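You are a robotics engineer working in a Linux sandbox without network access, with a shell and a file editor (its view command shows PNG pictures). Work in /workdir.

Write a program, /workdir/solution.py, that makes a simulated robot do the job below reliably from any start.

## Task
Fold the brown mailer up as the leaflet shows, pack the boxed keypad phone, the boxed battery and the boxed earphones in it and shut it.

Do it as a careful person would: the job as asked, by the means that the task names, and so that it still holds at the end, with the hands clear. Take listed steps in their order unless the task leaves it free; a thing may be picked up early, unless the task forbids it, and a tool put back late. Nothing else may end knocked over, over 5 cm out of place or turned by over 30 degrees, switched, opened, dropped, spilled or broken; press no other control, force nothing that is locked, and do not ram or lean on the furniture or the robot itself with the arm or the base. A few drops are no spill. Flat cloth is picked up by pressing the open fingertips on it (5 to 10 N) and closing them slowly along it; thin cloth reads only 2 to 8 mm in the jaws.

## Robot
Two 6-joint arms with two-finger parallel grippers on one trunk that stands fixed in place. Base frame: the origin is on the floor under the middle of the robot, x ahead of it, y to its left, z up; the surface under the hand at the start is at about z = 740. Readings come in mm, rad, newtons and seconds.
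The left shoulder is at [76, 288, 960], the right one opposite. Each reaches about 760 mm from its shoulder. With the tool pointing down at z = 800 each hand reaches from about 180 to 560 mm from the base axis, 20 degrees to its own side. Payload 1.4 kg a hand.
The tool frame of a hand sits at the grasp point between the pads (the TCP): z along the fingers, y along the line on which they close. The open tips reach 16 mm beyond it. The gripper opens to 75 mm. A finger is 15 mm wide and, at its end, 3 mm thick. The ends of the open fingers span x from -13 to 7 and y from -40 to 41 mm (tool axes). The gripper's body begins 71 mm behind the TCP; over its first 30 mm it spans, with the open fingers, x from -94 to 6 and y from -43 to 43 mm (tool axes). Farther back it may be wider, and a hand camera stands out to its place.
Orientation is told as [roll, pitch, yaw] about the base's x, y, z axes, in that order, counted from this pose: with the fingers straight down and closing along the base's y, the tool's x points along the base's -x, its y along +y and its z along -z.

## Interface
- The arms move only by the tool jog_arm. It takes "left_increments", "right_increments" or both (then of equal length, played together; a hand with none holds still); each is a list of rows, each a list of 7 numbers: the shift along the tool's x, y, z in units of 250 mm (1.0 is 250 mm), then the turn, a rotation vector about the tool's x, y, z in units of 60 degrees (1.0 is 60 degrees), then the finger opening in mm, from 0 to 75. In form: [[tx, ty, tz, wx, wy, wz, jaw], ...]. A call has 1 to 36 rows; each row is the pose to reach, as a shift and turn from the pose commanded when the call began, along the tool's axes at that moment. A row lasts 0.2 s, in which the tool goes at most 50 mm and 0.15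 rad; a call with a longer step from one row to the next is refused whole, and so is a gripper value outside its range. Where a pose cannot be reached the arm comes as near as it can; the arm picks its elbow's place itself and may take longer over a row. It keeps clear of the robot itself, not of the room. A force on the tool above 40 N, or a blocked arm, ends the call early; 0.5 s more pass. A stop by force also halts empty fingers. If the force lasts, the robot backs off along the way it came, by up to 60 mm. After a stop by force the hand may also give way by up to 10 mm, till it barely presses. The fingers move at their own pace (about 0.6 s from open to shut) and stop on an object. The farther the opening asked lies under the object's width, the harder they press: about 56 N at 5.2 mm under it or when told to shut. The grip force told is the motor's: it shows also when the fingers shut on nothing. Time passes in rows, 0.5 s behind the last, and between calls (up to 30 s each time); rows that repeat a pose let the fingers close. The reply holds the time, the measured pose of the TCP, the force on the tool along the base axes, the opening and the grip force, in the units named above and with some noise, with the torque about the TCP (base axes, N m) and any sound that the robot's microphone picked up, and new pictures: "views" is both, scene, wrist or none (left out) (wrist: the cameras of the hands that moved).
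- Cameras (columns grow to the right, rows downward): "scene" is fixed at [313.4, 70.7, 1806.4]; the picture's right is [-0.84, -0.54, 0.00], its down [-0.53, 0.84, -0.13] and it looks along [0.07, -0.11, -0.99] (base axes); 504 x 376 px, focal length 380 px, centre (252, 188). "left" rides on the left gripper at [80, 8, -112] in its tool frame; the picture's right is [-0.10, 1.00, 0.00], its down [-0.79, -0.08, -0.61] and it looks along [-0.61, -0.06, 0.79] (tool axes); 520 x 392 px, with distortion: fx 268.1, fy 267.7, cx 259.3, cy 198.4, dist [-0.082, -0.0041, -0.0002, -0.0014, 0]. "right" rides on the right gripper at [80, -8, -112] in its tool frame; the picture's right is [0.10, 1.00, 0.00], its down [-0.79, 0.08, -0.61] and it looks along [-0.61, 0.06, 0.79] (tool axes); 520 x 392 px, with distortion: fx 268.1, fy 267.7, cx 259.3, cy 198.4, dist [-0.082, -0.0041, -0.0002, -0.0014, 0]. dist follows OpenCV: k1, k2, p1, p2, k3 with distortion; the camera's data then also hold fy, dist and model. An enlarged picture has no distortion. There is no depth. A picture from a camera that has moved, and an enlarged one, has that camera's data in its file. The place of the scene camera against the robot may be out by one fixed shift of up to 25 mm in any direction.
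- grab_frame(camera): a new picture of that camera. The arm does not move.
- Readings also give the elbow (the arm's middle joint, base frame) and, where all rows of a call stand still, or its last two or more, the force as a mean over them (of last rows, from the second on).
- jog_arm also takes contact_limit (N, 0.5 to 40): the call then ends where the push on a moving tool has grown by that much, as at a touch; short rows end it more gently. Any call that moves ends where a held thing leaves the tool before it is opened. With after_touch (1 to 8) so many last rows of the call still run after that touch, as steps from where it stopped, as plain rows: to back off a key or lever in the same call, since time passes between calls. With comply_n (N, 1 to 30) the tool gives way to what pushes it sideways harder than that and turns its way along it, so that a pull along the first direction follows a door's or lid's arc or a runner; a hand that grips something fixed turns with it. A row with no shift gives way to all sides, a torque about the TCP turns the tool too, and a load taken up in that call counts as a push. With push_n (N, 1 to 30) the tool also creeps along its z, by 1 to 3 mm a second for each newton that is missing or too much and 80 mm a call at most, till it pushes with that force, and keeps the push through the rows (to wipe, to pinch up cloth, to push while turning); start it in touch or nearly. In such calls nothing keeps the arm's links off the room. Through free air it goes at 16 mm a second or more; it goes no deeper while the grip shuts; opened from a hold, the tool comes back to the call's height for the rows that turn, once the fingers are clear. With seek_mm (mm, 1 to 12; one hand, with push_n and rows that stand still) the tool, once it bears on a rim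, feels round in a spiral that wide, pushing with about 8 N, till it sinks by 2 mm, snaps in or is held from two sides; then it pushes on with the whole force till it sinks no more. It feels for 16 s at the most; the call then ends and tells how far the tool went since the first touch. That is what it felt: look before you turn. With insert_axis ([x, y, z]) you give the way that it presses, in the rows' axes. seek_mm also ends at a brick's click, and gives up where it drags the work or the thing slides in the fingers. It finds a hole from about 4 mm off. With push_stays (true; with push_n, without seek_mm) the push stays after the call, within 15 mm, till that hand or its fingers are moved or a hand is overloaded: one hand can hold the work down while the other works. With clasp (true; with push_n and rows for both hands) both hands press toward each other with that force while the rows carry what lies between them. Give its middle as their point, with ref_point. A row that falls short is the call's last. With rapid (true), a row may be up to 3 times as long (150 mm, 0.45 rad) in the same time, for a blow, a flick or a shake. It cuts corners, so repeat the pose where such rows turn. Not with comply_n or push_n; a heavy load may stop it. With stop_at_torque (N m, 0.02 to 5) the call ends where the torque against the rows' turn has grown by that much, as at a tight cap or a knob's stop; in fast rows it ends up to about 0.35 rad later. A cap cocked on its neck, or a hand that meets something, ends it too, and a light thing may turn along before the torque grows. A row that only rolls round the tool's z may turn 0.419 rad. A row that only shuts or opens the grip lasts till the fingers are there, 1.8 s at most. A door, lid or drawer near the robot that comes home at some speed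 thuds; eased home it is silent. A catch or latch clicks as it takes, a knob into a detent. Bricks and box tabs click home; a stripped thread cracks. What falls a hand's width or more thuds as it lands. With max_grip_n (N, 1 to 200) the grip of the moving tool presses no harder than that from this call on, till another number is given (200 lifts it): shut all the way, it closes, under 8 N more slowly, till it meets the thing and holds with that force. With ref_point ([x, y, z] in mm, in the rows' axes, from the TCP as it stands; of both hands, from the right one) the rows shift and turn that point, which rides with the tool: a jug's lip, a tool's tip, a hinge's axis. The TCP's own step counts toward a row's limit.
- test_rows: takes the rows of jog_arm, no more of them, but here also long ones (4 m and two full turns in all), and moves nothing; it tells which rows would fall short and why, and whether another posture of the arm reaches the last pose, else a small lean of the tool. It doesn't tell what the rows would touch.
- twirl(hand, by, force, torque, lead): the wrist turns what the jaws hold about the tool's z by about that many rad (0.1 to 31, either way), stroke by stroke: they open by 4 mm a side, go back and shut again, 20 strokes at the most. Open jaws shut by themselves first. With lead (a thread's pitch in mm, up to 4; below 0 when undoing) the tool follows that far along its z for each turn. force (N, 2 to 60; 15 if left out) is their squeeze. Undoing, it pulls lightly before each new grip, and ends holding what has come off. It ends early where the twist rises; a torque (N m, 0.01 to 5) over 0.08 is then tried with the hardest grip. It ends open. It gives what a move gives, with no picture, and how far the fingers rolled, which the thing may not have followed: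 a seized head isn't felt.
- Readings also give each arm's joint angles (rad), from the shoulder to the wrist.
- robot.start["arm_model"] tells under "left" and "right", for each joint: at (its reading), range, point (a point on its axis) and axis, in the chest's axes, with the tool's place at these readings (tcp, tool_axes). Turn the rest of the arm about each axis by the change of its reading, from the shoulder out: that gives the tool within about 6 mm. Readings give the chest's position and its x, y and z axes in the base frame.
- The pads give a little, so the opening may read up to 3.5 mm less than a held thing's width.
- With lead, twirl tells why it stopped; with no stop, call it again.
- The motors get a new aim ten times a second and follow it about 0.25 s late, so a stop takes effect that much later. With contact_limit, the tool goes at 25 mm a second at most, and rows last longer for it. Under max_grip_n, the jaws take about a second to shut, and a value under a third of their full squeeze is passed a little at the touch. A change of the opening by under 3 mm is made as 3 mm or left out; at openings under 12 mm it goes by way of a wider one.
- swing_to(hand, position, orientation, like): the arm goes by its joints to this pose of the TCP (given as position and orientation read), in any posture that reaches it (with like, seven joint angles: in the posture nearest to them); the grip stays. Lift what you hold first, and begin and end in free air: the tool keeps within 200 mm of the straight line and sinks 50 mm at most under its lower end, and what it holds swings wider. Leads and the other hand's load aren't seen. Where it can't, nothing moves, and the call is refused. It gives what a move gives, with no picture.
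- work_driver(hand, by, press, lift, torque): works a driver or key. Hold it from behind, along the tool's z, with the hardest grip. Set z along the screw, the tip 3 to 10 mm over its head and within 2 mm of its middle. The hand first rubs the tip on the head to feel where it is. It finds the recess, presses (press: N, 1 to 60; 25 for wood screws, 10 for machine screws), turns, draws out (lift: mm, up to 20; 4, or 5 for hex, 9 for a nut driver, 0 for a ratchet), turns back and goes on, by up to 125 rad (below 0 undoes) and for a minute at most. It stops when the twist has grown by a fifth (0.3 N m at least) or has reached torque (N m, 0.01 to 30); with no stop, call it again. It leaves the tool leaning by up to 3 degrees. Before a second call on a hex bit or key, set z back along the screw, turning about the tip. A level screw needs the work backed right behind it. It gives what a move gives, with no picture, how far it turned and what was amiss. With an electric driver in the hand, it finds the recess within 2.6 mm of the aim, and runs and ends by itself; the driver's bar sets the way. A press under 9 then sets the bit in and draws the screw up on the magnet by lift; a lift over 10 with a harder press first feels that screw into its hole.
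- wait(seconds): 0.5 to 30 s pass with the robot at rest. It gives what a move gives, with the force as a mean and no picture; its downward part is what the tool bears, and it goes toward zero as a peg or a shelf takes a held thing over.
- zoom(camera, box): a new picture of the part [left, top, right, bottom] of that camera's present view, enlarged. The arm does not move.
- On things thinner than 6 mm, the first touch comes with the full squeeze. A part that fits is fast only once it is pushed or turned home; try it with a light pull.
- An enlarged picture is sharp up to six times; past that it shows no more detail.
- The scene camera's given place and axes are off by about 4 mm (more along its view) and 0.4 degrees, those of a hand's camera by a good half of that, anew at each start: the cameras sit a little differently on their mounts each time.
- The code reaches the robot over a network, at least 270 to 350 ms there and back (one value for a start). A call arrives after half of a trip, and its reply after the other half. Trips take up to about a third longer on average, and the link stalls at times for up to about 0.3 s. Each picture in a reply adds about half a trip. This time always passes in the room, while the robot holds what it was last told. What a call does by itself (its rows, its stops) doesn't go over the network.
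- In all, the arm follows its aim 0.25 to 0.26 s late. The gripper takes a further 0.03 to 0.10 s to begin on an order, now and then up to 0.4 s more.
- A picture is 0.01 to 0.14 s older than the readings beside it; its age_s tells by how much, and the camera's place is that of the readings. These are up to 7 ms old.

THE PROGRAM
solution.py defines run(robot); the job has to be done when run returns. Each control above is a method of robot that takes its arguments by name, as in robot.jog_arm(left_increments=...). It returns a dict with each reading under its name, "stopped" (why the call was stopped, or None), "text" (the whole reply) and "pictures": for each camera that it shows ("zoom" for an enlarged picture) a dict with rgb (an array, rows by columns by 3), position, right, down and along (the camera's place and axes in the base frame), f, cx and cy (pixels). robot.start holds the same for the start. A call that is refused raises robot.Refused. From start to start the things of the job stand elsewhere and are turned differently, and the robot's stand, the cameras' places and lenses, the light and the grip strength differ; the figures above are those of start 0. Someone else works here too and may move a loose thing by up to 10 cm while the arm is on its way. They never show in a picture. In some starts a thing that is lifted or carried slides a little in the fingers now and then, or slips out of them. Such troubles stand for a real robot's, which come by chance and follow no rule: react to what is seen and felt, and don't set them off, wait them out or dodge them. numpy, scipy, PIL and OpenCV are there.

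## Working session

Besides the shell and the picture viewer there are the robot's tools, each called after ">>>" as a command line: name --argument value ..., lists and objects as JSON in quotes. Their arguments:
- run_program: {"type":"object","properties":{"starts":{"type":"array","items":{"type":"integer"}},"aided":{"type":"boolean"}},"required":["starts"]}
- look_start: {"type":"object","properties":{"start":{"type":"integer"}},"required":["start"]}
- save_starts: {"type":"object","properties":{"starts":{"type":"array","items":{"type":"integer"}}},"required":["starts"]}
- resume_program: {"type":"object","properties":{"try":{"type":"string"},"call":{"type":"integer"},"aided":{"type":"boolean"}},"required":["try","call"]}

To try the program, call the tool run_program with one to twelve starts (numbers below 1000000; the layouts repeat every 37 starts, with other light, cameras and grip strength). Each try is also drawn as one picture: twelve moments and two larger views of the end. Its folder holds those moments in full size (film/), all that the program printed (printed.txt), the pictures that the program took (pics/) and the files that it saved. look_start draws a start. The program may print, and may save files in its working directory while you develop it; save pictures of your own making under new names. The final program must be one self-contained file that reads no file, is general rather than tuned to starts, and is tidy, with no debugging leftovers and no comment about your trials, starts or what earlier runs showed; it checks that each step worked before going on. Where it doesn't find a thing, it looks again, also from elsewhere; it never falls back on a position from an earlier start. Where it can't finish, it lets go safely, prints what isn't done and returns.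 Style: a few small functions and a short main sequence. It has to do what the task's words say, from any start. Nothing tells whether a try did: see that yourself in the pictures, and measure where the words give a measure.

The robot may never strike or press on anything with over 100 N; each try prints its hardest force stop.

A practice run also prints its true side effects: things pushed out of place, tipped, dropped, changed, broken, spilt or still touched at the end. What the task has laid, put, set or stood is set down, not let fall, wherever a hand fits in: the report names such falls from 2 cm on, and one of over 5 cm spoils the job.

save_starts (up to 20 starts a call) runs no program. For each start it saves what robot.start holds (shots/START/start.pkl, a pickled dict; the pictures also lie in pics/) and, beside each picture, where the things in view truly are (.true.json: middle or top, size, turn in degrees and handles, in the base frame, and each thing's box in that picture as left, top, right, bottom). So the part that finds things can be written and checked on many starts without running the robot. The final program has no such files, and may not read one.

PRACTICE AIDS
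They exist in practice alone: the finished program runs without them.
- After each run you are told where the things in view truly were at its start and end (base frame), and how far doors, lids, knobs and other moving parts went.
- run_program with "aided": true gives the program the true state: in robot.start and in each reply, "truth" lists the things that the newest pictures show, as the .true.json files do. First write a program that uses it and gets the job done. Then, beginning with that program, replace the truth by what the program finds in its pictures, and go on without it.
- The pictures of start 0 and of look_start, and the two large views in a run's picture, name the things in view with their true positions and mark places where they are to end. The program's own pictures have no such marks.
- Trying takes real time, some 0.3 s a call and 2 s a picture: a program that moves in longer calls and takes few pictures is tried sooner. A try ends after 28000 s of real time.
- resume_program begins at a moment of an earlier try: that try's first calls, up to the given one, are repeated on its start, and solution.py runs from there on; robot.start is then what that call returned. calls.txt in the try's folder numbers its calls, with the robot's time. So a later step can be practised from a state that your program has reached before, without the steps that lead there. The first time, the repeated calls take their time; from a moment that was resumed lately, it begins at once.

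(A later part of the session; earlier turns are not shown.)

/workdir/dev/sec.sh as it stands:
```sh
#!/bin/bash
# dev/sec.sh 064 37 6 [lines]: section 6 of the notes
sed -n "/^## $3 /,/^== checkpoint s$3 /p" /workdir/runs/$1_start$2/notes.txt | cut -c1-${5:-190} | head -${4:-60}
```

```bash
cd /workdir; dev/sec.sh 070 64 2 200 200 | tail -30;  dev/sec.sh 070 64 3 200 200 | head -70
```

```text
## 2 raising the back wall
75  see 387 (413.0 -118.2) 9.5 /(421 -117) 9 bac=-0.1/None
78  see 357 (416.5 -116.0) 12.4 /(424 -116) 12 bac=-0.1/None
85  see 165 (419.1 -114.9) 12.0 /(425 -116) 12 beL=13.4/14.5
89 3 l(111 93 13) F(0.5 -4.3 3.2) w75.1 g0 M(427 -116) h11 t0 beL=32.7 bac=8.1
98 pried l(85 92 45) F(-5.1 -5.3 3.0) w75.1 g0  beL=30.7 bac=58.1
100  see 134 (420.1 -116.5) 10.8 /(427 -116) 11 bac=22.5/22.8 beL=15.4/16.5
103  see 286 (419.1 -116.3) 10.8 /(427 -116) 11 bac=22.3/None
110 55 l(140 108 94) F(-0.9 -0.6 1.4) r(-32 24 4) F(2.5 -0.2 -16.0) M(428 -117) h10 t0 wL=13.2 beL=16.5 bac=49 lid=3.6
113 75 l(103 108 120) F(-1.5 -0.8 1.4) r(-33 24 5) F(3.7 -0.1 -15.5)  wL=10.9 bac=68 lid=5.5
116 95 l(51 106 128) F(-1.6 0.2 -0.4) r(-33 24 5) F(4.6 -0.0 -13.5)  wL=9.4 bac=92.5
120 122 l(-4 109 108) F(-1.3 -0.5 -1.0) r(-31 25 7) F(6.4 -0.3 -13.1) M(430 -116) h11 t3 fro=3.1 bac=117 lid=6.9 oL=-6.8
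122  see 83 (424.7 -118.6) 10.7 /(430 -116) 11 bac=55.3/55.5 beL=11.2/15.2 beR=0.0/0.2
127 75 l(95 107 117) F(-0.6 -0.2 0.4) r(-2 188 2) F(0.7 -2.5 -15.4) w66.2 g0 M(430 -116) h11 t1 wL=5.2 beL=15.2 lid=0.9 oL=-0 bac=73
130 95 l(57 109 128) F(-0.4 -0.9 0.0) r(-2 188 2) F(0.7 -2.5 -15.4) w66.2 g0 M(430 -116) h11 t0 oR=-0 lid=1.9
134 122 l(-3 108 110) F(-1.4 0.5 -0.9) r(-2 188 2) F(0.7 -2.5 -15.4) w66.2 g0 M(430 -116) h11 t1 wL=7.4 beL=10.1 oL=-4.1 lid=5
138 132 l(5 65 73) F(-1.6 -0.1 -2.1) r(-2 188 2) F(0.7 -2.5 -15.4) w66.2 g0 M(430 -116) h11 t0 wL=3.8 lid=3.7 beL=2.4 bac=127.6 oL=-1.1 wR=-3.7
145 142 l(11 40 42) F(-0.3 -5.0 -8.9) r(-2 188 2) F(0.6 -2.5 -15.4) w66.2 g0  bac=141.7 lid=0.7 beL=-11.6 beR=-10.8 oL=0 wR=0.7 fro=1.2
149 155 l(18 25 30) F(-3.3 -1.7 -11.1) r(-2 188 2) F(0.6 -2.5 -15.4) w66.2 g0  bac=145.3 beR=-19.6 beL=-20.6
153 170 l(15 26 22) F(-3.2 -2.6 -20.9) r(-1 188 2) F(0.6 -2.5 -15.4) w66.2 g0  bac=151.4 beL=-38.1 beR=-38
155  see 6 (400.8 -116.0) 28.0 /(427 -116) 11 bac=107.6/130.8 beL=-48.1/-18.4 beR=11.1/-18.4
155 TROUBLE the mailer is not where it was @raise_wall:1108 push_back:1063 measure:752 l(-29 188 170) F(-0.1 0.8 1.2) r(-2 187 3) F(0.6 -2.5 -15.5) w66.2 g0 M(427 -116) h11 t0 beR=-18.4 beL=-18.4 bac=
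165  see 135 (422.0 -115.3) 11.4 /(428 -115) 11 
165 found 135 (422.0 -115.3) 11.4 M(428 -115) h11 t0 bac=89.6
166  see 167 (420.1 -116.2) 11.2 /(428 -115) 11 bac=90.8/None
   real 947
== checkpoint s2 168 t=411
## 3 raising the front wall
169  see 203 (420.2 -115.0) 11.1 /(428 -115) 11 fro=2.0/None
172  see 201 (466.8 -64.9) 5.4 /(474 -65) 5 fro=1.2/None
176 3 l(-119 105 -3) F(2.8 -9.5 1.5) w75.1 g0 M(475 -72) h10 t0 feL=3.1 bac=82.7 lid=0.2
197 pried l(-67 93 47) F(0.5 -0.7 0.6) w75.1 g0 M(477 -74) h12 t0 feL=74.8
199  see 74 (456.9 -40.2) 13.7 /(475 -73) 12 fro=21.2/0.0 feL=42.0/None
202  see 210 (467.7 -72.3) 12.4 /(475 -73) 12 fro=0.7/None
205  see 226 (473.4 -59.9) 5.1 /(481 -59) 5 fro=0.5/None
212  see 90 (472.2 -59.0) 4.7 /(481 -59) 5 feR=17.4/18.8
216 3 r(-108 94 10) F(0.5 -3.6 2.8) w75.1 g0 M(481 -60) h5 t0 feR=23.3 fro=7.5 feL=40.7
243 pried r(-68 92 48) F(4.5 -7.7 4.2) w75.1 g0 M(486 -59) h7 t1 feR=34.8 fro=70.7 oL=1.3
245  see 102 (477.3 -57.5) 7.1 /(486 -59) 7 fro=35.7/36.9 feR=20.2/20.3
248  see 212 (478.9 -57.5) 6.9 /(486 -59) 7 fro=35.7/None
298 peak l(-21 64 7) F(2.7 -0.9 -4.2) r(38 31 6) F(-1.4 -3.7 -7.9) M(520 -68) h-9 t0 bac=80.4 fro=93.7 feL=38.3 feR=20.1 oL=-0
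301  see 267 (511.8 -67.1) -9.0 /(520 -68) -9 fro=51.7/None feL=62.8/38.3 feR=21.3/20.1
339 peak l(-19 63 7) F(2.2 -0.6 -3.5) r(39 29 5) F(-1.2 -3.5 -7.8) M(556 -85) h-28 t0 fro=87.7 feL=36.1
342  see 330 (548.9 -81.5) -27.7 /(555 -85) -28 fro=50.8/55.3 feL=52.1/36.1 feR=19.0/19.9
  STOP 344 stopped in row 5 (left hand): the arm was blocked; the commanded pose is now the measured one
344 TROUBLE an arm met something unforeseen @raise_wall:1094 survey:971 measure:749 views:743 move:713 l(-147 155 147) F(0.0 0.0 0.0) r(-18 176 118) F(0.0 -0.0 0.0) M(555 -85) h-28 t0 fro=55.3
354  see 198 (553.2 -83.0) -27.4 /(555 -85) -28 
354 found 198 (553.2 -83.0) -27.4  
  STOP 355 stopped in row 8 (left hand): the arm was blocked; the commanded pose is now the measured one
355 TROUBLE an arm met something unforeseen @raise_wall:1094 survey:971 measure:749 views:743 move:713 l(-208 213 153) F(0.0 0.0 0.0) r(-86 259 146) F(0.0 -0.0 0.0)  
  STOP 357 stopped in row 5 (left hand): the arm was blocked; the commanded pose is now the measured one
365  see 196 (552.2 -82.2) -27.4 /(555 -85) -28 
365 found 196 (552.2 -82.2) -27.4  
  STOP 366 stopped in row 7 (left hand): the arm was blocked; the commanded pose is now the measured one
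366 TROUBLE an arm met something unforeseen @raise_wall:1094 survey:971 measure:749 views:743 move:713 l(-225 219 150) F(0.0 0.0 0.0) r(-91 270 150) F(0.0 -0.0 0.0)  
  STOP 368 stopped in row 5 (left hand): the force on the tool passed its limit at 40 N (the readings are from 
376  see 201 (551.7 -81.7) -27.5 /(555 -85) -28 
376 found 201 (551.7 -81.7) -27.5  
  STOP 377 stopped in row 7 (left hand): the force on the tool passed its limit at 40 N (the readings are from 
377 TROUBLE an arm met something unforeseen @raise_wall:1094 survey:971 measure:749 views:743 move:713 l(-229 221 149) F(0.0 0.0 0.0) r(-91 269 148) F(0.0 -0.0 0.0)  
387  see 207 (551.0 -81.5) -27.4 /(555 -85) -28 
387 found 207 (551.0 -81.5) -27.4  
  STOP 388 stopped in row 8 (left hand): the arm was blocked; the commanded pose is now the measured one
388 TROUBLE an arm met something unforeseen @raise_wall:1094 survey:971 measure:749 views:743 move:713 l(-218 215 154) F(0.0 0.0 0.0) r(-87 264 148) F(0.0 -0.0 0.0)  
  STOP 390 stopped in row 4 (left hand): the arm was blocked; the commanded pose is now the measured one
FAILED raising the front wall
```

```bash
cd /workdir; for n in 3 4; do dev/sec.sh 071 210 $n 110 200; done | cut -c1-200; ls runs/071_start210 runs/071_start210/film
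```

```text
## 3 raising the front wall
202  see 91 (364.4 -172.8) 12.5 /(369 -170) 12 fro=2.5/None
205  see 175 (497.3 -145.0) 4.2 /(502 -142) 4 fro=1.2/None
208  see 203 (508.1 -140.6) 1.5 /(513 -139) 1 fro=1.2/None
215  see 102 (506.0 -140.9) 0.8 /(512 -138) 1 feR=27.3/28.5
219 3 r(-111 92 10) F(0.2 -3.5 2.5) w74.9 g2 M(512 -138) h1 t0 feR=28.6 bac=68.3 fro=8.9 oR=0 lid=-0.3
237 pried r(-69 91 46) F(5.0 -7.1 3.0) w75.0 g3 M(517 -139) h3 t1 feR=44.7 fro=70.1 oL=1.4 beR=4.6
239  see 100 (511.9 -140.4) 3.8 /(517 -140) 3 fro=32.9/34.1 feR=30.0/28.9
242  see 187 (512.6 -141.5) 3.6 /(517 -139) 3 fro=32.2/None
281 peak l(-20 64 6) F(3.2 -1.7 -3.2) r(33 21 3) F(-1.1 -2.1 -7.2) M(542 -135) h-9 t0 fro=108.6 feL=-1.3 oL=0 feR=5.2 rR=0.9 wR=1.1
284  see 254 (536.3 -137.2) -8.6 /(542 -136) -9 fro=66.7/72.0 feL=1.0/-1.3 feR=0.6/12.2
  STOP 299 stopped in row 2 (right hand): the force on the tool passed its limit at 40 N (the readings are from
299 TROUBLE an arm met something unforeseen @raise_wall:1112 push_front:1084 follow:726 move:713 l(-50 59 41) F(0.0 0.0 0.0) r(31 25 10) F(0.0 -0.0 0.0) M(543 -135) h-10 t0 fro=112.6 feR=3.6
309  see 187 (559.0 -137.5) -16.3 /(564 -137) -16 
309 found 187 (559.0 -137.5) -16.3 M(564 -137) h-16 t0 feR=12.2 fro=72
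310  see 223 (558.9 -139.2) -16.5 /(564 -137) -16 fro=69.0/None
313  see 198 (522.6 -127.6) -3.0 /(529 -135) -3 fro=63.5/None
316  see 303 (518.0 -145.8) -1.4 /(524 -143) -2 fro=71.1/None
350 peak l(-12 61 15) F(4.7 -3.8 -13.2) r(20 22 3) F(1.3 -2.7 -10.1) M(527 -142) h-3 t0 feL=-71.9 fro=159.2 feR=-71.9
353  see 250 (521.6 -144.2) -3.1 /(527 -142) -3 fro=70.9/None feL=30.8/-30.3 feR=-21.7/-38.1
383 peak l(-14 61 14) F(3.9 -4.1 -13.3) r(20 22 3) F(1.1 -2.6 -9.9) M(531 -140) h-5 t0 
386  see 255 (525.4 -142.6) -5.2 /(531 -140) -5 fro=70.5/None feL=34.4/-31.7 feR=-22.4/-40.1
415 peak l(-15 61 15) F(4.9 -4.3 -13.3) r(19 23 3) F(1.3 -2.9 -10.2) M(532 -140) h-6 t0 feL=-73.2 feR=-73.2
418  see 367 (527.3 -142.0) -6.0 /(532 -140) -6 fro=96.2/None feL=-35.3/-32.6 feR=-40.9/-41.2
   real 1562
== checkpoint s3 419 t=835
## 4 folding the left ears
420  see 439 (528.6 -141.8) -6.0 /(532 -140) -6 beL=-2.1/-0.9 feL=-37.9/-32.6 bac=68.0/None fro=97.7/None
425  see 84 (444.2 -143.4) 9.8 /(450 -139) 10 bac=67.7/68.2
427 at l(97 131 6) F(-0.9 -0.0 0.2) M(450 -139) h10 t0 fro=92.2 feR=-41.2
438 peak True l(26 92 32) F(-1.1 0.5 0.8) M(449 -139) h10 t0 beL=97 feL=-32.7 bac=69.7
439 off l(41 206 63) F(-1.6 2.4 1.2)  beL=48.6
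441 at l(57 139 19) F(-2.4 1.9 2.7) M(448 -139) h10 t0 
453 peak True l(53 56 20) F(-2.4 1.9 2.7)  beL=166.4 bac=68.3
454 off l(29 181 69) F(-4.7 5.1 6.3)  beL=87.8
456 at l(-92 113 13) F(-6.2 5.6 6.9) M(449 -139) h10 t0 
483 peak True l(-41 57 15) F(-3.0 -2.1 0.9) M(447 -138) h11 t0 feL=154.6
484 off l(-10 180 52) F(-5.7 6.5 8.6)  feL=87.9
486  see 286 (442.6 -141.8) 10.6 /(447 -139) 10 beL=88.8/87.7 feL=-41.0/87.9 bac=68.0/None fro=94.6/None
490  see 134 (438.2 -142.9) 10.5 /(443 -140) 10 bac=67.7/68.4
492 at l(-93 110 12) F(-6.1 5.7 7.4) M(443 -140) h10 t0 fro=91
521 peak True l(-42 57 14) F(-3.2 -2.1 1.3) M(442 -139) h11 t0 feL=154.8
522 off l(-10 180 51) F(-6.4 7.3 10.1) M(441 -139) h11 t0 feL=91.3
524  see 283 (436.5 -141.5) 11.2 /(441 -139) 11 beL=92.3/87.7 feL=-44.0/91.3 bac=68.0/None fro=94.0/None
529  see 88 (443.3 -142.9) 10.3 /(447 -140) 10 bac=67.6/68.2
531 at l(-94 107 13) F(-5.8 5.0 6.4) M(447 -140) h10 t0 fro=92.3
567 peak True l(-42 57 14) F(-3.3 -2.8 0.2) M(446 -140) h11 t0 feL=154.7
568 off l(-10 181 52) F(-5.8 6.5 8.9)  feL=116.7
570  see 280 (442.7 -140.7) 10.5 /(448 -140) 10 beL=49.0/87.6 feL=-35.0/92.1 bac=67.8/None fro=95.3/None
574  see 127 (437.3 -141.0) 10.3 /(441 -141) 10 bac=68.0/68.2
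576 at l(62 139 18) F(-2.9 2.6 3.6) M(441 -140) h10 t0 fro=91.5 feL=92
589 peak True l(52 55 20) F(-2.9 2.7 3.6)  beL=169.3
590 off l(29 180 68) F(-5.5 6.3 7.5)  beL=92.5
592 at l(-91 113 12) F(-6.7 6.2 7.8)  
618 peak True l(-42 57 15) F(-2.6 1.3 2.5) M(440 -140) h11 t0 feL=154.4
619 off l(-11 180 52) F(-6.0 6.8 9.3)  feL=92.1
621  see 274 (434.7 -142.8) 10.8 /(439 -140) 11 beL=89.5/92.4 feL=-38.0/92.1 bac=67.9/None fro=94.4/None
626  see 90 (444.0 -144.2) 10.1 /(447 -141) 10 bac=67.6/68.3
628 at l(-92 112 13) F(-5.5 4.6 5.6) M(447 -141) h10 t0 
662 peak True l(-42 57 14) F(-3.3 -2.7 0.4) M(446 -140) h10 t0 feL=154.4
663 off l(-10 180 52) F(-6.5 6.8 9.7)  feL=116.5
665  see 300 (443.0 -143.1) 10.3 /(447 -140) 10 beL=97.8/92.4 feL=-41.0/92.3 bac=68.2/None fro=95.3/None
669  see 140 (439.3 -143.8) 10.2 /(444 -141) 10 bac=67.8/68.4
671 at l(-94 110 13) F(-5.3 4.5 5.3) M(444 -141) h10 t0 fro=90.8 feL=92.2
702 peak True l(-41 57 15) F(-2.8 -1.4 0.9) M(443 -140) h10 t0 feL=154.1
703 off l(-10 182 51) F(-6.2 7.0 9.4)  feL=92.2
705  see 289 (438.3 -142.2) 10.2 /(442 -140) 10 beL=49.0/92.3 feL=-35.0/92.2 bac=68.2/None fro=93.6/None
710  see 86 (442.8 -141.6) 9.9 /(447 -141) 10 bac=68.0/68.3
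712 at l(62 140 18) F(-2.2 1.7 2.4) M(447 -141) h10 t0 fro=92.3
724 peak True l(51 57 19) F(-2.4 2.0 3.0)  beL=164.8
725 off l(29 181 68) F(-4.9 5.4 6.5)  beL=93.9
727 at l(-91 115 13) F(-6.0 5.3 7.0)  
761 peak True l(-42 57 14) F(-3.4 -1.8 1.1)  feL=155.5
762 off l(-10 181 52) F(-5.6 6.5 8.5)  feL=117.8
764  see 308 (443.9 -143.3) 10.3 /(448 -140) 10 beL=94.8/93.8 feL=-38.0/93.2 bac=67.9/None fro=95.5/None
768  see 134 (440.1 -144.9) 10.1 /(446 -141) 10 bac=67.4/68.2
770 at l(-92 113 12) F(-6.1 5.6 7.1) M(446 -141) h10 t0 fro=90.6 feL=92.8
799 peak True l(-43 58 14) F(-3.0 -2.6 0.8) M(444 -140) h11 t0 feL=155.4
800 off l(-10 181 51) F(-6.6 7.8 10.3)  feL=92.9
FAILED folding the left ears
runs/071_start210:
calls.txt
ck_s0.pkl
ck_s1.pkl
ck_s2.pkl
ck_s3.pkl
film
film.png
log.pkl
notes.txt
p0002.pkl
p0003.pkl
p0004.pkl
p0005.pkl
p0006.pkl
p0007.pkl
p0008.pkl
p0009.pkl
p0010.pkl
p0012.pkl
p0013.pkl
p0014.pkl
p0015.pkl
p0016.pkl
p0017.pkl
p0018.pkl
p0019.pkl
p0020.pkl
p0021.pkl
p0022.pkl
p0023.pkl
p0024.pkl
p0025.pkl
p0026.pkl
p0027.pkl
p0028.pkl
p0029.pkl
p0030.pkl
p0031.pkl
p0032.pkl
p0033.pkl
p0034.pkl
p0038.pkl
p0039.pkl
p0040.pkl
p0041.pkl
p0042.pkl
p0043.pkl
p0044.pkl
p0045.pkl
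p0046.pkl
p0047.pkl
p0048.pkl
p0049.pkl
p0050.pkl
p0051.pkl
p0053.pkl
p0060.pkl
p0061.pkl
p0062.pkl
p0063.pkl
p0064.pkl
p0065.pkl
p0066.pkl
p0067.pkl
p0068.pkl
p0069.pkl
p0070.pkl
p0071.pkl
p0072.pkl
p0073.pkl
p0074.pkl
p0075.pkl
p0076.pkl
p0077.pkl
p0078.pkl
p0079.pkl
p0080.pkl
p0081.pkl
p0082.pkl
p0083.pkl
p0084.pkl
p0085.pkl
p0086.pkl
p0087.pkl
p0088.pkl
p0089.pkl
p0090.pkl
p0091.pkl
p0092.pkl
p0093.pkl
p0094.pkl
p0095.pkl
p0097.pkl
p0102.pkl
p0106.pkl
p0110.pkl
p0114.pkl
p0118.pkl
p0119.pkl
p0126.pkl
p0146.pkl
p0149.pkl
p0168.pkl
p0199.pkl
p0202.pkl
p0205.pkl
p0208.pkl
p0215.pkl
p0239.pkl
p0242.pkl
p0284.pkl
p0309.pkl
p0310.pkl
p0313.pkl
p0316.pkl
p0353.pkl
p0386.pkl
p0418.pkl
p0420.pkl
p0425.pkl
p0486.pkl
p0490.pkl
p0524.pkl
p0529.pkl
p0570.pkl
p0574.pkl
p0621.pkl
p0626.pkl
p0665.pkl
p0669.pkl
p0705.pkl
p0710.pkl
p0764.pkl
p0768.pkl
pics
printed.txt
solution.py

runs/071_start210/film:
00_0s.png
01_57s.png
02_94s.png
03_152s.png
04_250s.png
05_350s.png
06_543s.png
07_713s.png
08_883s.png
09_1090s.png
10_1274s.png
11_1500s.png
```

View /workdir/runs/071_start210/film.png

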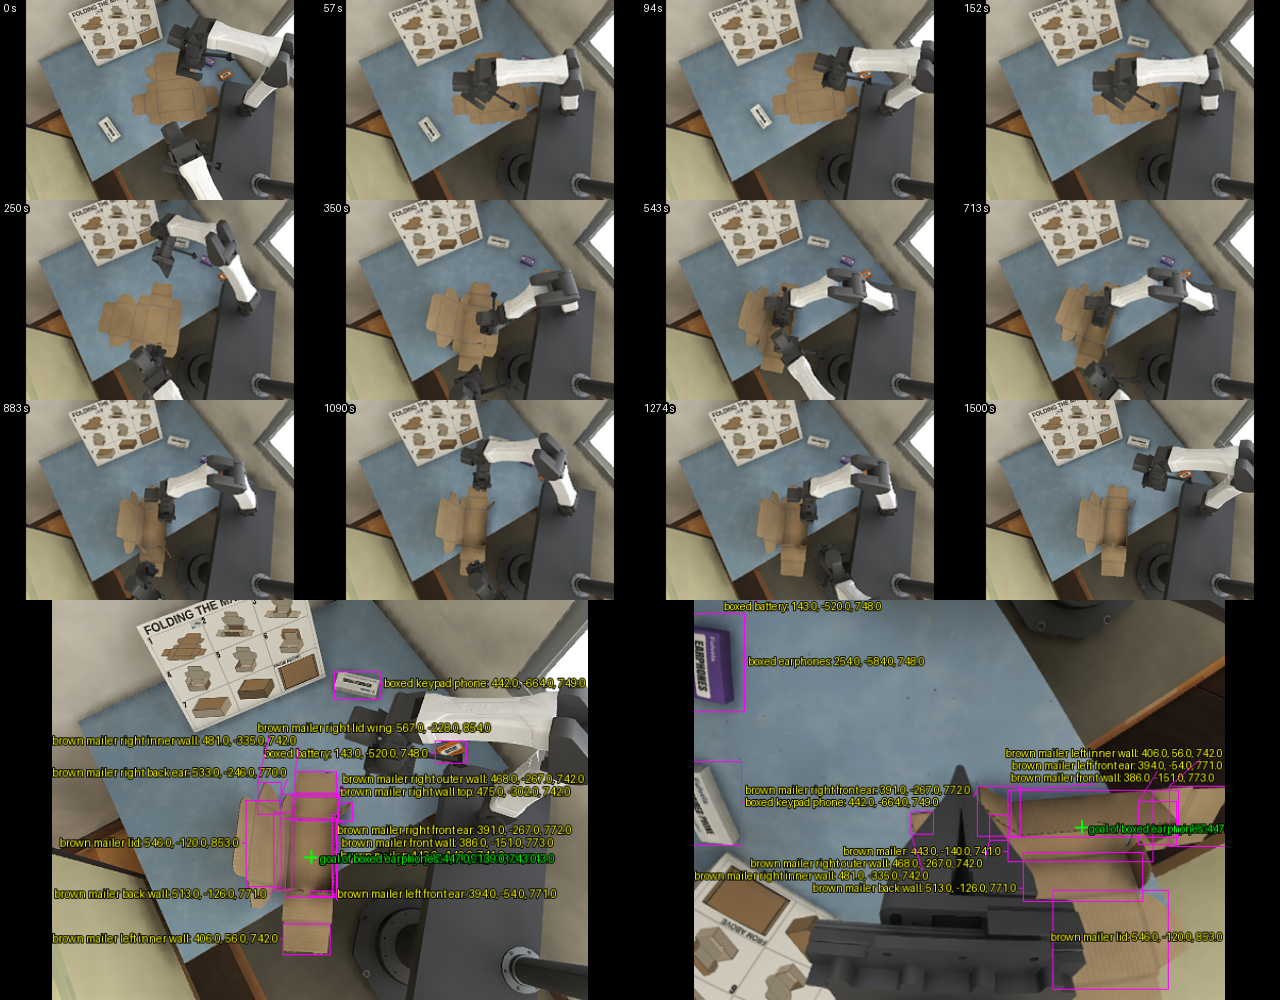

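```bash
cd /workdir; sed -n '/^def fold_ears/,$p' src/f_fold.py; cat src/g_sides.py
```

```text
def fold_ears(job, side):
    """Swing both ears of a side in between the walls."""
    ears = [ear(wall, side) for wall in END]
    survey(job, {**{flap: (-50, 100) for flap in ears}, **{wall: (60, 100) for wall in END}})
    if min(job.box.angle[flap] for flap in ears) >= 62:
        return True
    hold_front(job, -side)
    for wall, below, postures in EAR_STROKES:
        if job.box.angle[ear(wall, side)] < below:
            bend(job, side, ear(wall, side), (74 * END[wall], 139), postures, 1.5, 25 + 5 * END[wall])
    let_go(job, -side)


# ---------------------------------------------------------------- the double side walls

def rolled(job, side, outer, curl):
    """The mailer with a side's outer wall at an angle and its two further creases curled by so much in all."""
    rim = min(0.7 * curl, 90)
    return job.box.folded({("outer", side): outer, ("rim", side): rim, ("inner", side): curl - rim})


def lift_side(job, side):
    """Bend a side flap off the table by the friction of one pad on its cut edge."""
    def pad(angle, out=0, push=0, lift=0, z=0.5):
        box = rolled(job, side, angle, min(angle, 20))
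        return box.aim(side, (-30, 229 + out, z), (angle / 3, -8 - angle / 3), 0, 56, (0, -push, lift), (1, 28, 16), "inner")
    job.move({side: [pad(0, 8, z=50), pad(0, 8, z=8)]}, 25)
    job.move({side: [pad(0, 8, 0, -1), pad(0, 8, 0, -3), pad(0, 8, 0, -3), pad(0, 3, 1, -2), pad(0, 0, 2, -2)]
              + [pad(0, 0, 7, lift) for lift in np.arange(-2, 1.1, 0.5)]
              + [pad(angle, 0, push, 1.2) for angle, push in ((3, 6), (10, 5), (20, 4), (35, 3), (60, 2.5))]}, 4); note('lifted', side, -side)
    job.move({side: [pad(45, 0, 1, 0.5), pad(30, 3), pad(25, 25)]}, 10)


def heave_side(job, side):
    """Reach under a side flap that is off the table and bend its outer wall up."""
    def finger(outer, y=164, push=0):
        return rolled(job, side, outer, 0).aim(side, (-22, y, -2), (22, -55), 0, 0, (0, 0, push), on="outer")
    job.move({side: shifted(job, side, finger(4, 245), (0, 0, 45), (0, 0, 0))}, 20)
    job.follow({side: [finger(5)] + [finger(outer, push=3) for outer in (15, 30, 45, 60)]}, [side], step=12, most=8, slack=5); note('heaved', side)
    job.move({side: [finger(40), finger(15), finger(15, 255)]}, 12)


def square_back(job, side):
    """Nudge the back wall upright, till its ears stand on the floor."""
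    def finger(angle, push=0, y=122):
        return job.box.folded({BACK: angle}).aim(side, (175, y, -4), (6, -64), -20, 0, (0, 0, push), EDGE, "back")
    rest = job.box.angle[BACK]
    job.move({side: [finger(rest - 10, y=175)]})
    job.move({side: [finger(rest - 10)]}, 20)
    job.follow({side: [finger(rest + 3, 0.5), finger(99, 1.5)]}, [side], most=3); note('square', side, -side)
    job.move({side: [finger(85), finger(85, y=185)]}, 15); note('off', side)
    job.box.angle[BACK] = 90


ROLL = [                                    # outer wall's angle, curl, finger's lean, jaw, push inward and down, its depth
    (70, 20, -55, 0, 1.2, -0.4, -1.5), (88, 25, -50, 0, 1.7, 0, -1.5), (90, 50, -40, 20, 1.8, 1.5, -1.5),
    (90, 75, -25, 60, 1.2, 2.5, -1.5), (90, 90, -15, 60, 0.8, 2.8, -1.5), (90, 95, -13, 55, 0.8, 2.8, -1.5),
    (90, 105, -8, 51.5, 0.5, 2.7, 0), (90, 120, -3, 47, 0.5, 2.4, 0), (90, 130, 0, 42, 0.5, 2.2, 0),
    (90, 140, 0, 37, 0.3, 1.8, 0), (90, 150, 0, 32, 0, 1.5, 0), (90, 160, 0, 27, 0, 1, 0)]


def roll_side(job, side):
    """Stand the outer wall up and curl the inner one down inside it with one finger.
    A wall that is already curled is stood up by the other finger."""
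    def finger(outer, curl, lean, jaw, inward, down, z, y=214):
        aim = rolled(job, side, outer, curl).aim(side, (-22, y, z), (22, lean), 0, jaw, tip=(1, -jaw / 2, 16), on="inner")
        return replace(aim, force=yaw(job.box.heading) @ [0, -inward * side, -down])

    def behind(outer, push=0, off=0):
        lean = np.interp(outer, [50, 92], [-56, -25])
        return rolled(job, side, outer, curl).aim(side, (-22, 146, -off), (22, lean), 0, 75, (0, 0, push), (1, 37.5, 16), "outer")
    rest, curl = job.box.angle["outer", side], job.box.angle["rim", side] + job.box.angle["inner", side]
    if curl < 40:
        job.move({side: shifted(job, side, finger(rest, 10, -45, 0, 0, 0, -18, 250), (0, 0, 45), (0, 0, 0))})
        job.move({side: [finger(rest, 10, -51, 0, 0, 0, -18)]}, 12); note('under', side)
        rows = [(rest + 15, 15, -53, 0, 0.7, -0.8, -6)] + ROLL
    else:
        job.move({side: shifted(job, side, behind(rest, off=12), (0, 60, 60), (0, 25, 15), (0, 0, 0))}, 20); note('again', side)
        job.follow({side: [behind(angle, 1.5) for angle in np.linspace(rest, 92, 4)]}, [side], step=15, most=5); note('stood', side)
        rows = [row for row in ROLL if row[1] >= min(curl - 10, 105)]
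    for row in rows:
        job.follow({side: [finger(*row)]}, [side], step=15, most=5, slack=4 + (row[1] < 100))
        if row[1] in (25, 75, 90, 105, 130, 160) or curl > 40: note('%d %d' % row[:2], side)


def pinch(job, side, jaw, down=0.5, z=22):
    return job.box.aim(side, (-21, 101 - max(jaw, 11) / 2, z), (22, 0), 0, jaw, (0, 0, -down))


def ease_in(job, side):
    """The jaws cannot open slowly, so the soft wrist wedges the double wall between them and eases off as they press down."""
    def wedge(force, down):
        about = yaw(job.box.heading) @ [side, 0, 0]
        aim = job.box.aim(side, (-21, 90.2, 20), (22, 0), 0, 13, (0, 0, -down), (1, -6.5, 16))
        return replace(aim, R=rot(about * np.radians(4 + 0.116 * force)) @ aim.R, torque=45 * force * about)
    for force in (16, 24, 32, 40):
        job.move({side: [wedge(force - 4, 0.15 * force)] + [wedge(force, 0.15 * force)] * 2}); note('wedge%d' % force, side)
        if job.arms[side].squeeze > 24 or job.arms.clicks >= 2:
            break
    job.move({side: [wedge(less, 11) for less in np.arange(force, 11, -3)]}); note('ease12', side)
    job.move({side: [wedge(less, 11) for less in np.arange(11, 3, -1.5)]}); note('ease4', side)
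    job.move({side: [wedge(less, 11) for less in np.arange(3, -9, -1.5)]}); note('ease-8', side)


def slide_in(job, side):
    """Pinch the double wall hard, slacken the grip and slide down."""
    job.move({side: [pinch(job, side, 0)] * 5}); note('hard', side)
    job.move({side: [pinch(job, side, 0, 2)] * 5}, max_grip_n=8); note('shut', side)
    job.move({side: [pinch(job, side, 0, 18)] * 3}); note('slid', side)


def lock_side(job, side):
    """Pinch the double wall, so that the inner foot slides out to the slots, and work its tabs into them."""
    job.move({side: [pinch(job, side, 20)] * 2 + [pinch(job, side, 14)] * 3}); note('14', side)
    for work in (ease_in, slide_in, ease_in):
        if job.arms.clicks >= 2:
            break
        job.move({side: [pinch(job, side, 14)] * 2 + [pinch(job, side, 7)] * 4}); note('7', side)
        job.move({side: [pinch(job, side, 13)] * 3}); note('13', side)
        work(job, side)
        eased = pinch(job, side, job.arms[side].aim.jaw, 2, job.box.local(side, job.arms[side].tip())[2] + 2)
        job.move({side: [eased] * 2}); note('eased', side)
        job.move({side: [replace(eased, jaw=14)] * 3}, max_grip_n=200); note('caged', side)
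    job.move({side: [pinch(job, side, 20)] * 3 + [pinch(job, side, 20, 0, 90)]}); note('up', side)
    job.box.angle.update({("outer", side): 90, ("rim", side): 50, ("inner", side): 63, BACK: 87, FRONT: 88})


def press_rim(job, side):
    """Press the double wall down by its rim."""
    def rim(z, down=0):
        return job.box.aim(side, (-12, 81, z), (22, -52), 0, 0, (0, 0, -down))
    job.move({side: [gate(job, side, 0), rim(90)]})
    job.move({side: [rim(73), rim(66, 1), rim(65, 14), rim(65, 14), rim(65, 14)]}, 10); note('on', side)
    job.move({side: [rim(67), rim(95), gate(job, side, 0)]})


def fold_side(job, side):
    """Raise a side's outer wall and roll its inner wall over the ears, till both tabs have clicked into the floor."""
    outer, rim, inner = (("outer", side), ("rim", side), ("inner", side))
    angle = job.box.angle
    survey(job, {outer: (0, 92)})
    if angle[outer] > 76:
        angle.update({outer: 90, rim: 80, inner: 99})
        press_rim(job, side)
        if job.arms.clicks >= 2:
            return True
        hold_front(job, -side)
        job.move({side: [gate(job, side, 0)] + [replace(pinch(job, side, 20, 0, z), jaw=36) for z in (90, 22)]}, 20); note('astride', side)
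    else:
        if angle[outer] + angle[inner] > 10:
            survey(job, {outer: (0, 75), rim: (0, 60), inner: (0, 75)})
        job.arms.clicks = 0
        hold_front(job, -side)
        square_back(job, side)
        for _ in range(4):
            if angle[outer] < 15:
                (heave_side if 2 * angle[outer] + angle[rim] > 14 else lift_side)(job, side)
                job.measure({side: [aside(job, side)]}, {outer: (0, 60), rim: (0, 18)})
        if angle[outer] < 15:
            raise Failed("the side flap does not come off the table")
        roll_side(job, side)
    lock_side(job, side)
    let_go(job, -side)
```

```bash
cd /workdir; cat src/h_goods.py src/i_lid.py
```

```text
# ---------------------------------------------------------------- the goods

PAD = (0, 0, 9)                                              # the part of the pads that holds a good
LIFT = 32
BERTHS = {                                  # place in the box, heading for the left hand, tilt, the leans that fit in
    "phone": ((12, 0, CARD), -90, 14, (25, 15, 35)),
    "battery": ((0, 33, CARD + 19), 0, 0, (30, 38, 24)),
    "earphones": ((0, -33, CARD + 19), 0, 0, (30, 38, 24))}


def grasp(place, heading, lean, up=0, jaw=0, down=0):
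    """The aim that holds a good across its width, leaning along its length."""
    return Mailer(*place[:2], heading).aim(LEFT, (0, 0, place[2] - TABLE + 11 + up), (lean, 0), 0, jaw, (0, 0, -down), PAD)


def ease(job, side, aim):
    """How far an arm stays, at an aim, from its limits, the trunk, the table and what stands beside it."""
    parts = np.array([aim.place(part) for part in ((80, 0, -121), (-75, 0, -72), (-44, 0, -166))])
    room = [from_trunk(parts) - [25, 45, 80], job.table.margins(parts)[:, 1] - [20, 20, 55], parts[:, 2] - TABLE - [15, 15, 60]]
    return min(np.min(room), 150 * inverse(side, aim.place((0, 0, 0)), aim.R)[1])


def hover(good, place, heading, lean, jaw=0):
    """The aim over a good from which the hand's camera sees all of it."""
    back = max(good.size[0] - 70, 0) * np.clip(lean / 50, 0, 0.7)
    return grasp(place - back * yaw(heading)[:, 0], heading, lean, 75, jaw)


def comfort(job, good, side, *posture):
    return min(30, ease(job, side, grasp(*posture)), ease(job, side, hover(good, *posture)))


def way_to_take(job, good, place, heading, leans, least=10):
    """Hand, heading and lean for taking a good that lies so, or None."""
    side = min(NAME, key=lambda side: abs(place[1] - 300 * side))
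    ways = [(side, turn, lean) for lean in leans for turn in heading % 180 - np.array([0, 180])]
    scores = [comfort(job, good, side, place, turn, lean) for _, turn, lean in ways]
    return ways[np.argmax(scores)] if max(scores) > least else None


def seen_in(job, good, views, height=0):
    for view in views:
        job.sight.adopt(job.sight.gather(), view)
        if good.spot(view, job.table, height):
            return True
    return False


SEARCH = [((270, 330, 160), (0, 0), 0), ((400, 230, 230), (5, 10), 20), ((480, 300, 230), (25, -5), 0), ((290, 240, 230), (-15, 5), 40)]


def seek(job, good):
    """Look for a good on the table, from more and more places."""
    for posture in SEARCH:
        aims = {side: Mailer(0, 0, 0).aim(side, *posture, jaw=75) for side in NAME}
        views = job.views({side: [aim if ease(job, side, aim) > 10 else parked(side)] for side, aim in aims.items()})
        halves = (job.overview(job.table.middle + yaw(job.table.heading) @ [-110, 260 * side, 0], 330)
                  for side in sorted(NAME, reverse=good.size[0] > 100))
        if seen_in(job, good, halves) or seen_in(job, good, views):
            return True
    good.place = None
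    return False


def slide(job, good, hooked):
    """Slide a good toward the place beside the mailer, with a fingertip pressed on it or hooked behind it."""
    side = min(NAME, key=lambda side: abs(good.place[1] - 300 * side))
    way = unit(job.near.place + [20, 310 * side, 0] - good.place)
    rim = min(np.array(good.size) / 2 / (abs(way @ yaw(good.heading)) + 1e-6))
    start = good.place + (7 * UP - (rim + 22) * way if hooked else (good.size[2] + 1) * UP)

    def finger(posture, shift, up, press=0):
        aim = Mailer(0, 0, 0).aim(side, (0, 0, 0), posture[:2], posture[2])
        return replace(aim, point=start + shift * way + up * UP, force=press * (not hooked) * (0.45 * way * (shift > 0) - UP))

    def merit(posture):
        return min(35, *(ease(job, side, finger(posture, *at)) for at in product((0, 90), (0, 60)))) - np.abs(posture) @ [0.1, 0.1, 0.02]
    best = max(product((-25, -10, 10, 25, 35, 45), (-25, -10, 10, 25), (0, -45, -90, 45, 85)), key=merit)
    job.move({side: [parked(side), finger(best, 0, 60), finger(best, 0, 10)]})
    job.arms.move({side: [finger(best, *at) for at in ((0, 0, 1), (0, 0, 11), (5, 0, 11), (90, 0, 11), (90, 3))]}, 10); note('slid %s %s' % (hooked, best), side)
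    job.move({side: rise(job, side, 60) + [parked(side)]})


def draw_near(job, good):
    """Bring a good that no hand can take to where one can."""
    for hooked in (False, True):
        was = good.place
        slide(job, good, hooked)
        if not seek(job, good) or np.linalg.norm(good.place - was) > 40:
            return


def take(job, good, side, heading, lean):
    """Look at a good from just above it, and lift it. Gives the heading at which it is held, or None."""
    meant, jaw = good.place, min(good.size[1] + 24, 75)
    halfway = grasp((meant + [330, 330 * side, TABLE]) / 2, heading / 2, lean / 2, 110, jaw)
    job.move({side: [replace(parked(side), jaw=jaw)]})
    found = seen_in(job, good, job.views({side: [halfway, hover(good, meant, heading, lean, jaw)]}))
    turn = (good.heading - heading + 90) % 180 - 90; note('hover %s %s %.0f %s' % (good.name, fmt(good.place), good.heading, found))
    if found and np.linalg.norm(good.place - meant) < 25 and abs(turn) < 15:
        heading += turn
        job.move({side: [grasp(good.place, heading, lean, up, jaw) for up in (40, 15, 0, 0)] + [grasp(good.place, heading, lean)] * 4}, 20); note('grip', side)
        if abs(job.arms[side].width - good.size[1] + 2) < 5:
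            if job.arms.move({side: [grasp(good.place, heading, lean, LIFT)]}, 20, carrying=True):
                return heading
        job.move({side: [replace(job.arms[side].aim, jaw=75)] * 3 + [grasp(good.place, heading, lean, 75, 75)]})
        found = False
    if not found:
        good.place = None
    job.move({side: [parked(side)]})


def set_down(job, good, side, way, final):
    """Carry a good along the way and let go of it once it rests at the final aim.
    Where the way is barred, the good goes back to where it lay. True if it has arrived."""
    def lower(way, end):
        return (job.arms.move({side: way + shifted(job, side, end, (0, 0, 25))}, 35, carrying=True) and
                job.arms.move({side: shifted(job, side, end, (0, 0, 4)) + [end] * 2}, 8, carrying=True))
    arm = job.arms[side]
    back = [*way[::-1], arm.aim], shifted(job, side, arm.aim, (0, 0, -LIFT))[0]
    arrived = lower(way, final); note('down', side)
    if not arrived and arm.width > 20:
        nearest = np.argmin([np.linalg.norm(aim.point - arm.aim.point) for aim in back[0]])
        lower(back[0][nearest:], back[1])
    held = arm.width > 20
    opened = replace(arm.aim, jaw=good.size[1] + 9 if held else 0, force=np.zeros(3))
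    job.move({side: [opened] * 4 + shifted(job, side, opened, (0, 0, 75 if held else 20))}, 20)
    return arrived and held


def busy_map(job, stages):
    """For each cell of GRID, its distance from where the blank will pass and the hands will work."""
    free = np.ones(GRID.shape[:2], np.uint8)
    for box in stages:
        x, y, _ = np.moveaxis(np.clip((GRID - box.place) @ yaw(box.heading) + 300.5, 0, 599).astype(int), -1, 0)
        free[PATTERN[y, x] >= 0] = 0
    x, y, _ = np.moveaxis((GRID - stages[-1].place) @ yaw(stages[-1].heading), -1, 0)
    free[(x > -160) & (y < 330) & ((y > -280) & (x < 140) | (y > -150) & (x < 290))] = 0
    return 4 * cv2.distanceTransform(free, cv2.DIST_L2, 5)


def footprint(good, place, heading):
    return np.array([(x, y, 0) for x in (-0.5, 0, 0.5) for y in (-0.5, 0.5)]) * good.size @ yaw(heading).T + place


def distance(busy, good, place, heading):
    return map_coordinates(busy, ((footprint(good, place, heading) - GRID[0, 0])[:, :2] / 4).T, order=1).min()


def shelve(job, good, busy):
    """Move a good to the nearest free place from which a hand can pack it."""
    way = way_to_take(job, good, good.place, good.heading, (15, 25, 0, 35, -15, 42, -28))
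    if way is None:
        return draw_near(job, good)
    side, heading, lean = way
    others = [other for other in job.goods if other is not good and other.place is not None]
    places = [np.array([x, y * side, TABLE]) for x in range(240, 641, 20) for y in range(215, 696, 15)]
    places = [place for place in places if job.table.inside(place) > 55
              and all(np.linalg.norm(other.place - place) > 25 + (good.size[0] + other.size[0]) / 2 for other in others)]
    options = [(distance(busy, good, place, turn), place, turn) for place in places for turn in (0, -45 * side, -90 * side)
               if job.table.inside(footprint(good, place, turn)).min() > 22]
    options.sort(key=lambda option: np.linalg.norm(option[1] - good.place) / 2 + abs(option[2]) / 4 - 20 * min(option[0], 25))
    for (least, clear), (room, place, turn) in product(((20, 12), (13, 9), (13, 0)), options):
        if (room >= clear and comfort(job, good, side, place, turn, lean) > 0.75 * least
                and way_to_take(job, good, place, turn, BERTHS[good.name][3], least)):
            heading = take(job, good, side, heading, lean)
            if heading is not None:
                over = [grasp((good.place + place) / 2, (heading + turn) / 2, lean, LIFT), grasp(place, turn, lean, LIFT)]
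                held = set_down(job, good, side, over, grasp(place, turn, lean, down=1))
                good.place, good.heading = place if held else None, turn
                job.move({side: [parked(side)]})
            return
    raise Failed("there is no room for the %s" % good.name)


def clear_goods(job, stages):
    """Move the goods out of the way of the blank, which is to pass through the stages."""
    busy = busy_map(job, stages)
    for good in job.goods:
        seek(job, good)
    for good in job.goods * 4:
        if (good.place is not None or seek(job, good)) and distance(busy, good, good.place, good.heading) < 8:
            shelve(job, good, busy)
            if good.place is None:
                seek(job, good)


def lay_in(job, good, side, heading, lean):
    """Take a good and lay it in its berth."""
    (x, y, z), turn, tilt, _ = BERTHS[good.name]
    box = job.box

    def over(y, z, down=0):
        aim = grasp(box.room(np.array([x, y, z])), box.heading + turn * side, lean, down=down)
        return replace(aim, R=rot(yaw(box.heading) @ np.radians([0, -tilt, 0])) @ aim.R)
    heading = take(job, good, side, heading, lean)
    if heading is not None:
        beside = over(250 * side, 90)
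        turning = grasp((good.place + beside.point) / 2 * [1, 1, 0] + TABLE * UP, (heading + box.heading + turn * side) / 2, lean, 70)
        good.place = None
        if set_down(job, good, side, [turning, beside, over(y, 90)], over(y, z + 0.45 * tilt, 1)):
            job.move({side: [over(y, 105)]})
        job.move({side: [over(250 * side, 105)]})


def packed(job, good):
    """Whether a good is seen to lie inside the box."""
    box, top = job.box, BERTHS[good.name][0][2] + good.size[2]
    inside = box.room(np.array([(x, y, top) for x in range(-54, 55, 2) for y in range(-88, 89, 2)]))
    for side in NAME:
        view = job.views({side: [box.aim(side, (-25, 75, 150), (12, -12), -20, 75)], -side: [aside(job, -side)]})[0]
        job.move({side: [aside(job, side)]})
        job.sight.adopt(job.sight.gather(), view)
        share = 4 * np.nansum(view.sample(np.float32(good.coloured(*view.tints())), inside)) / np.prod(good.size[:2]); note('share %.2f' % share)
        if share > 0.28:
            return True
    return False


def pack(job, number):
    good = job.goods[number]
    if good.place is None:
        survey(job, {})
        if packed(job, good):
            return True
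        if not seek(job, good):
            raise Failed("the %s is not to be found" % good.name)
    way = way_to_take(job, good, good.place, good.heading, BERTHS[good.name][3])
    if way is None:
        return shelve(job, good, busy_map(job, [job.box]))
    survey(job, {})
    lay_in(job, good, *way)


# ---------------------------------------------------------------- the lid

OVER_GOODS = 48
TUCK_STROKE = [(-25, 15, -42, -30), (10, 10, -42, -28), (45, 10, -40, -30), (66, 15, -35, -35),
               (90, 20, -30, -40), (140, 30, -28, -60)]
WING_STROKE = [(0, 5, -56, 30), (60, 10, -53, 30), (100, 28, -52, 30), (135, 42, -50, 35), (182, 52, -44, 40)]


def fetch(job):
    """Draw the packed box back to the near work place."""
    hold_front(job, LEFT, OVER_GOODS)
    let_go(job, LEFT)


def fold_tuck(job):
    """One hand pinches the lid and presses the box down by it; the other bends the tuck flap over.
    The fresh crease is stiff and gives suddenly, so a short stroke breaks it first."""
    def grip(jaw, out=0, down=0):
        roll = 90 - job.box.angle[BACK] - job.box.angle[LID]
        aim = job.box.aim(RIGHT, (190 + out, 70 + out, 1.5), (0, -45), 90, jaw, on="lid", roll=roll)
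        return replace(aim, force=-down * UP)
    survey(job, {LID: (-25, 40), TUCK: (0, 100)}, above)
    if astray(job.box, job.near):
        return fetch(job)
    turning = job.box.aim(RIGHT, (20, 200, 200), (10, -40), 45, 50)
    job.move({RIGHT: [turning, grip(50, 65)]})
    job.move({RIGHT: [grip(50)] * 2 + [grip(0)] * 5 + [grip(0, 0, 9)]}, 20); note('grip', RIGHT)
    if job.arms[RIGHT].width < 0.8:
        raise Failed("the fingers have missed the lid")
    rest = job.box.angle[TUCK]
    job.box.angle[TUCK] = min(rest, 50)
    if rest < 40:
        bend(job, LEFT, TUCK, (278, 5), TUCK_STROKE[:4], 3.5); note('broken', RIGHT)
    reached = bend(job, LEFT, TUCK, (278, 5), TUCK_STROKE, 3.5); note('bent', RIGHT)
    job.move({RIGHT: [grip(0)] * 2 + [grip(40)] * 4 + [grip(40, 65), turning]}, 25)
    survey(job, {LID: (-25, 40), TUCK: (0, 100)}, above)
    return job.box.angle[TUCK] > 62 and (reached or rest > 62)


def fold_wing(job, side):
    wing = "wing", side
    survey(job, {LID: (-10, 40), wing: (0, 100)}, above)
    if job.box.angle[wing] > 75:
        return True
    hold_front(job, -side, OVER_GOODS)
    bend(job, side, wing, (168, 125), WING_STROKE, 1.5, 15)
    let_go(job, -side)


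def tuck_in(job):
    """Take the corner of lid and tuck flap between the fingertips, so that the flap passes inside the front wall,
    lower it, and push the lid down with the rear fingertip. The other hand stands behind the box as a stop."""
    def cage(lid, tuck, push=0, along=0, slack=0):
        box = job.box.folded({LID: lid, TUCK: tuck})
        x, lean, roll = read([(0, 274, -52, 2), (40, 274, -38, -3), (61, 273, -30, -21), (74, 268, -28, -28)], lid)
        depth = box.local(LEFT, box.aim(LEFT, (x, 0, 0), on="tuck").point, "lid")[2]
        jaw = min(depth / sincos(lid + roll)[1] + slack, 75)
        return box.aim(LEFT, (x, -15, 0), (0, lean), -90, jaw, (along, 0, push), (4, -jaw / 2, 16), "tuck", roll)

    def press(lid, down):
        return job.box.folded({LID: lid}).aim(LEFT, (192, -15, 0), (0, -25), -90, 70, (0, 0, down), (4, 35, 16), "lid", -8)

    def stop(x, y, z, down=0):
        return job.box.aim(RIGHT, (x, y, z), (-3, -53), 0, 0, (0, 0, -down), EDGE)
    lid, tuck = job.box.angle[LID], np.clip(job.box.angle[TUCK], 55, 85)
    behind = [job.box.aim(RIGHT, (45, 180, 120), (18, -50)), stop(80, 110, 40), stop(75, 25, 22)]
    job.move({RIGHT: behind})
    job.follow({RIGHT: [stop(64, 20, 12)]}, [RIGHT], step=15, most=2, slack=2.5); note('stop', RIGHT)
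    job.move({RIGHT: [stop(64, 20, 2, 1), stop(64, 20, 2, 11)]}, 6, steady=True); note('stop', RIGHT)
    job.move({LEFT: shifted(job, LEFT, cage(lid, tuck, slack=14), (0, 100, 50), (0, 0, 25), (0, 0, 6))}, 25); note('over', LEFT)
    if not job.follow({LEFT: [cage(lid, 95, 2, 0, 6), cage(lid, 108, 3, 0.5)]}, [LEFT], step=12, most=7):
        raise Failed("the fingers do not get round the tuck flap")
    for angle in (10, 25, 40, 52, 62, 74):
        if angle > lid:
            job.follow({LEFT: [cage(angle, 113, 2.8, 2.5)]}, [LEFT], step=12, most=7); note('%d' % angle, LEFT, RIGHT)
    job.move({LEFT: [press(76, 5)]}, 10); note('open', LEFT)
    job.move({LEFT: [press(84, 6), press(92, 8), press(92, 8)]}, 8); note('pressed', LEFT)
    job.move({LEFT: rise(job, LEFT, 70) + [replace(above(job, LEFT), jaw=70)], RIGHT: [stop(66, 20, 6)] + behind[::-1]}); note('up', LEFT)
    job.box.angle.update({LID: 90, TUCK: 90})


def press_lid(job):
    """Press the tucked-in lid home. True if the fingertips come to rest at the height of the shut box."""
    def finger(lid, down=0):
        return job.box.folded({BACK: 90, LID: lid}).aim(LEFT, (210, 0, 0), (10, -25), 0, 0, (0, 0, down), on="lid")
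    rest = min(job.box.angle[LID], 88)
    job.move({LEFT: shifted(job, LEFT, finger(rest), (0, 100, 60), (0, 0, 40), (0, 0, 12))}, 25)
    job.move({LEFT: [finger(rest, 2)] + [finger(91, 12)] * 5}, 5); note('home', LEFT)
    height = job.box.local(LEFT, job.arms[LEFT].tip())[2]
    job.move({LEFT: [finger(91), finger(80)]}, 3); note('eased', LEFT)
    job.move({LEFT: shifted(job, LEFT, finger(80), (0, 0, 25), (0, 100, 50))})
    return 54 < height < 69.5


def shut(job):
    def lid():
        job.measure({side: [aside(job, side)] for side in NAME}, {LID: (10, 92), TUCK: (40, 110)}, 200)
        return job.box.angle[LID]
    survey(job, {LID: (-10, 92), TUCK: (55, 95)}, above)
    if job.box.angle[LID] < 25 and astray(job.box, job.near):
        return fetch(job)
    if job.box.angle[LID] < 64:
        tuck_in(job)
    return lid() > 64 and press_lid(job) and lid() > 82
```

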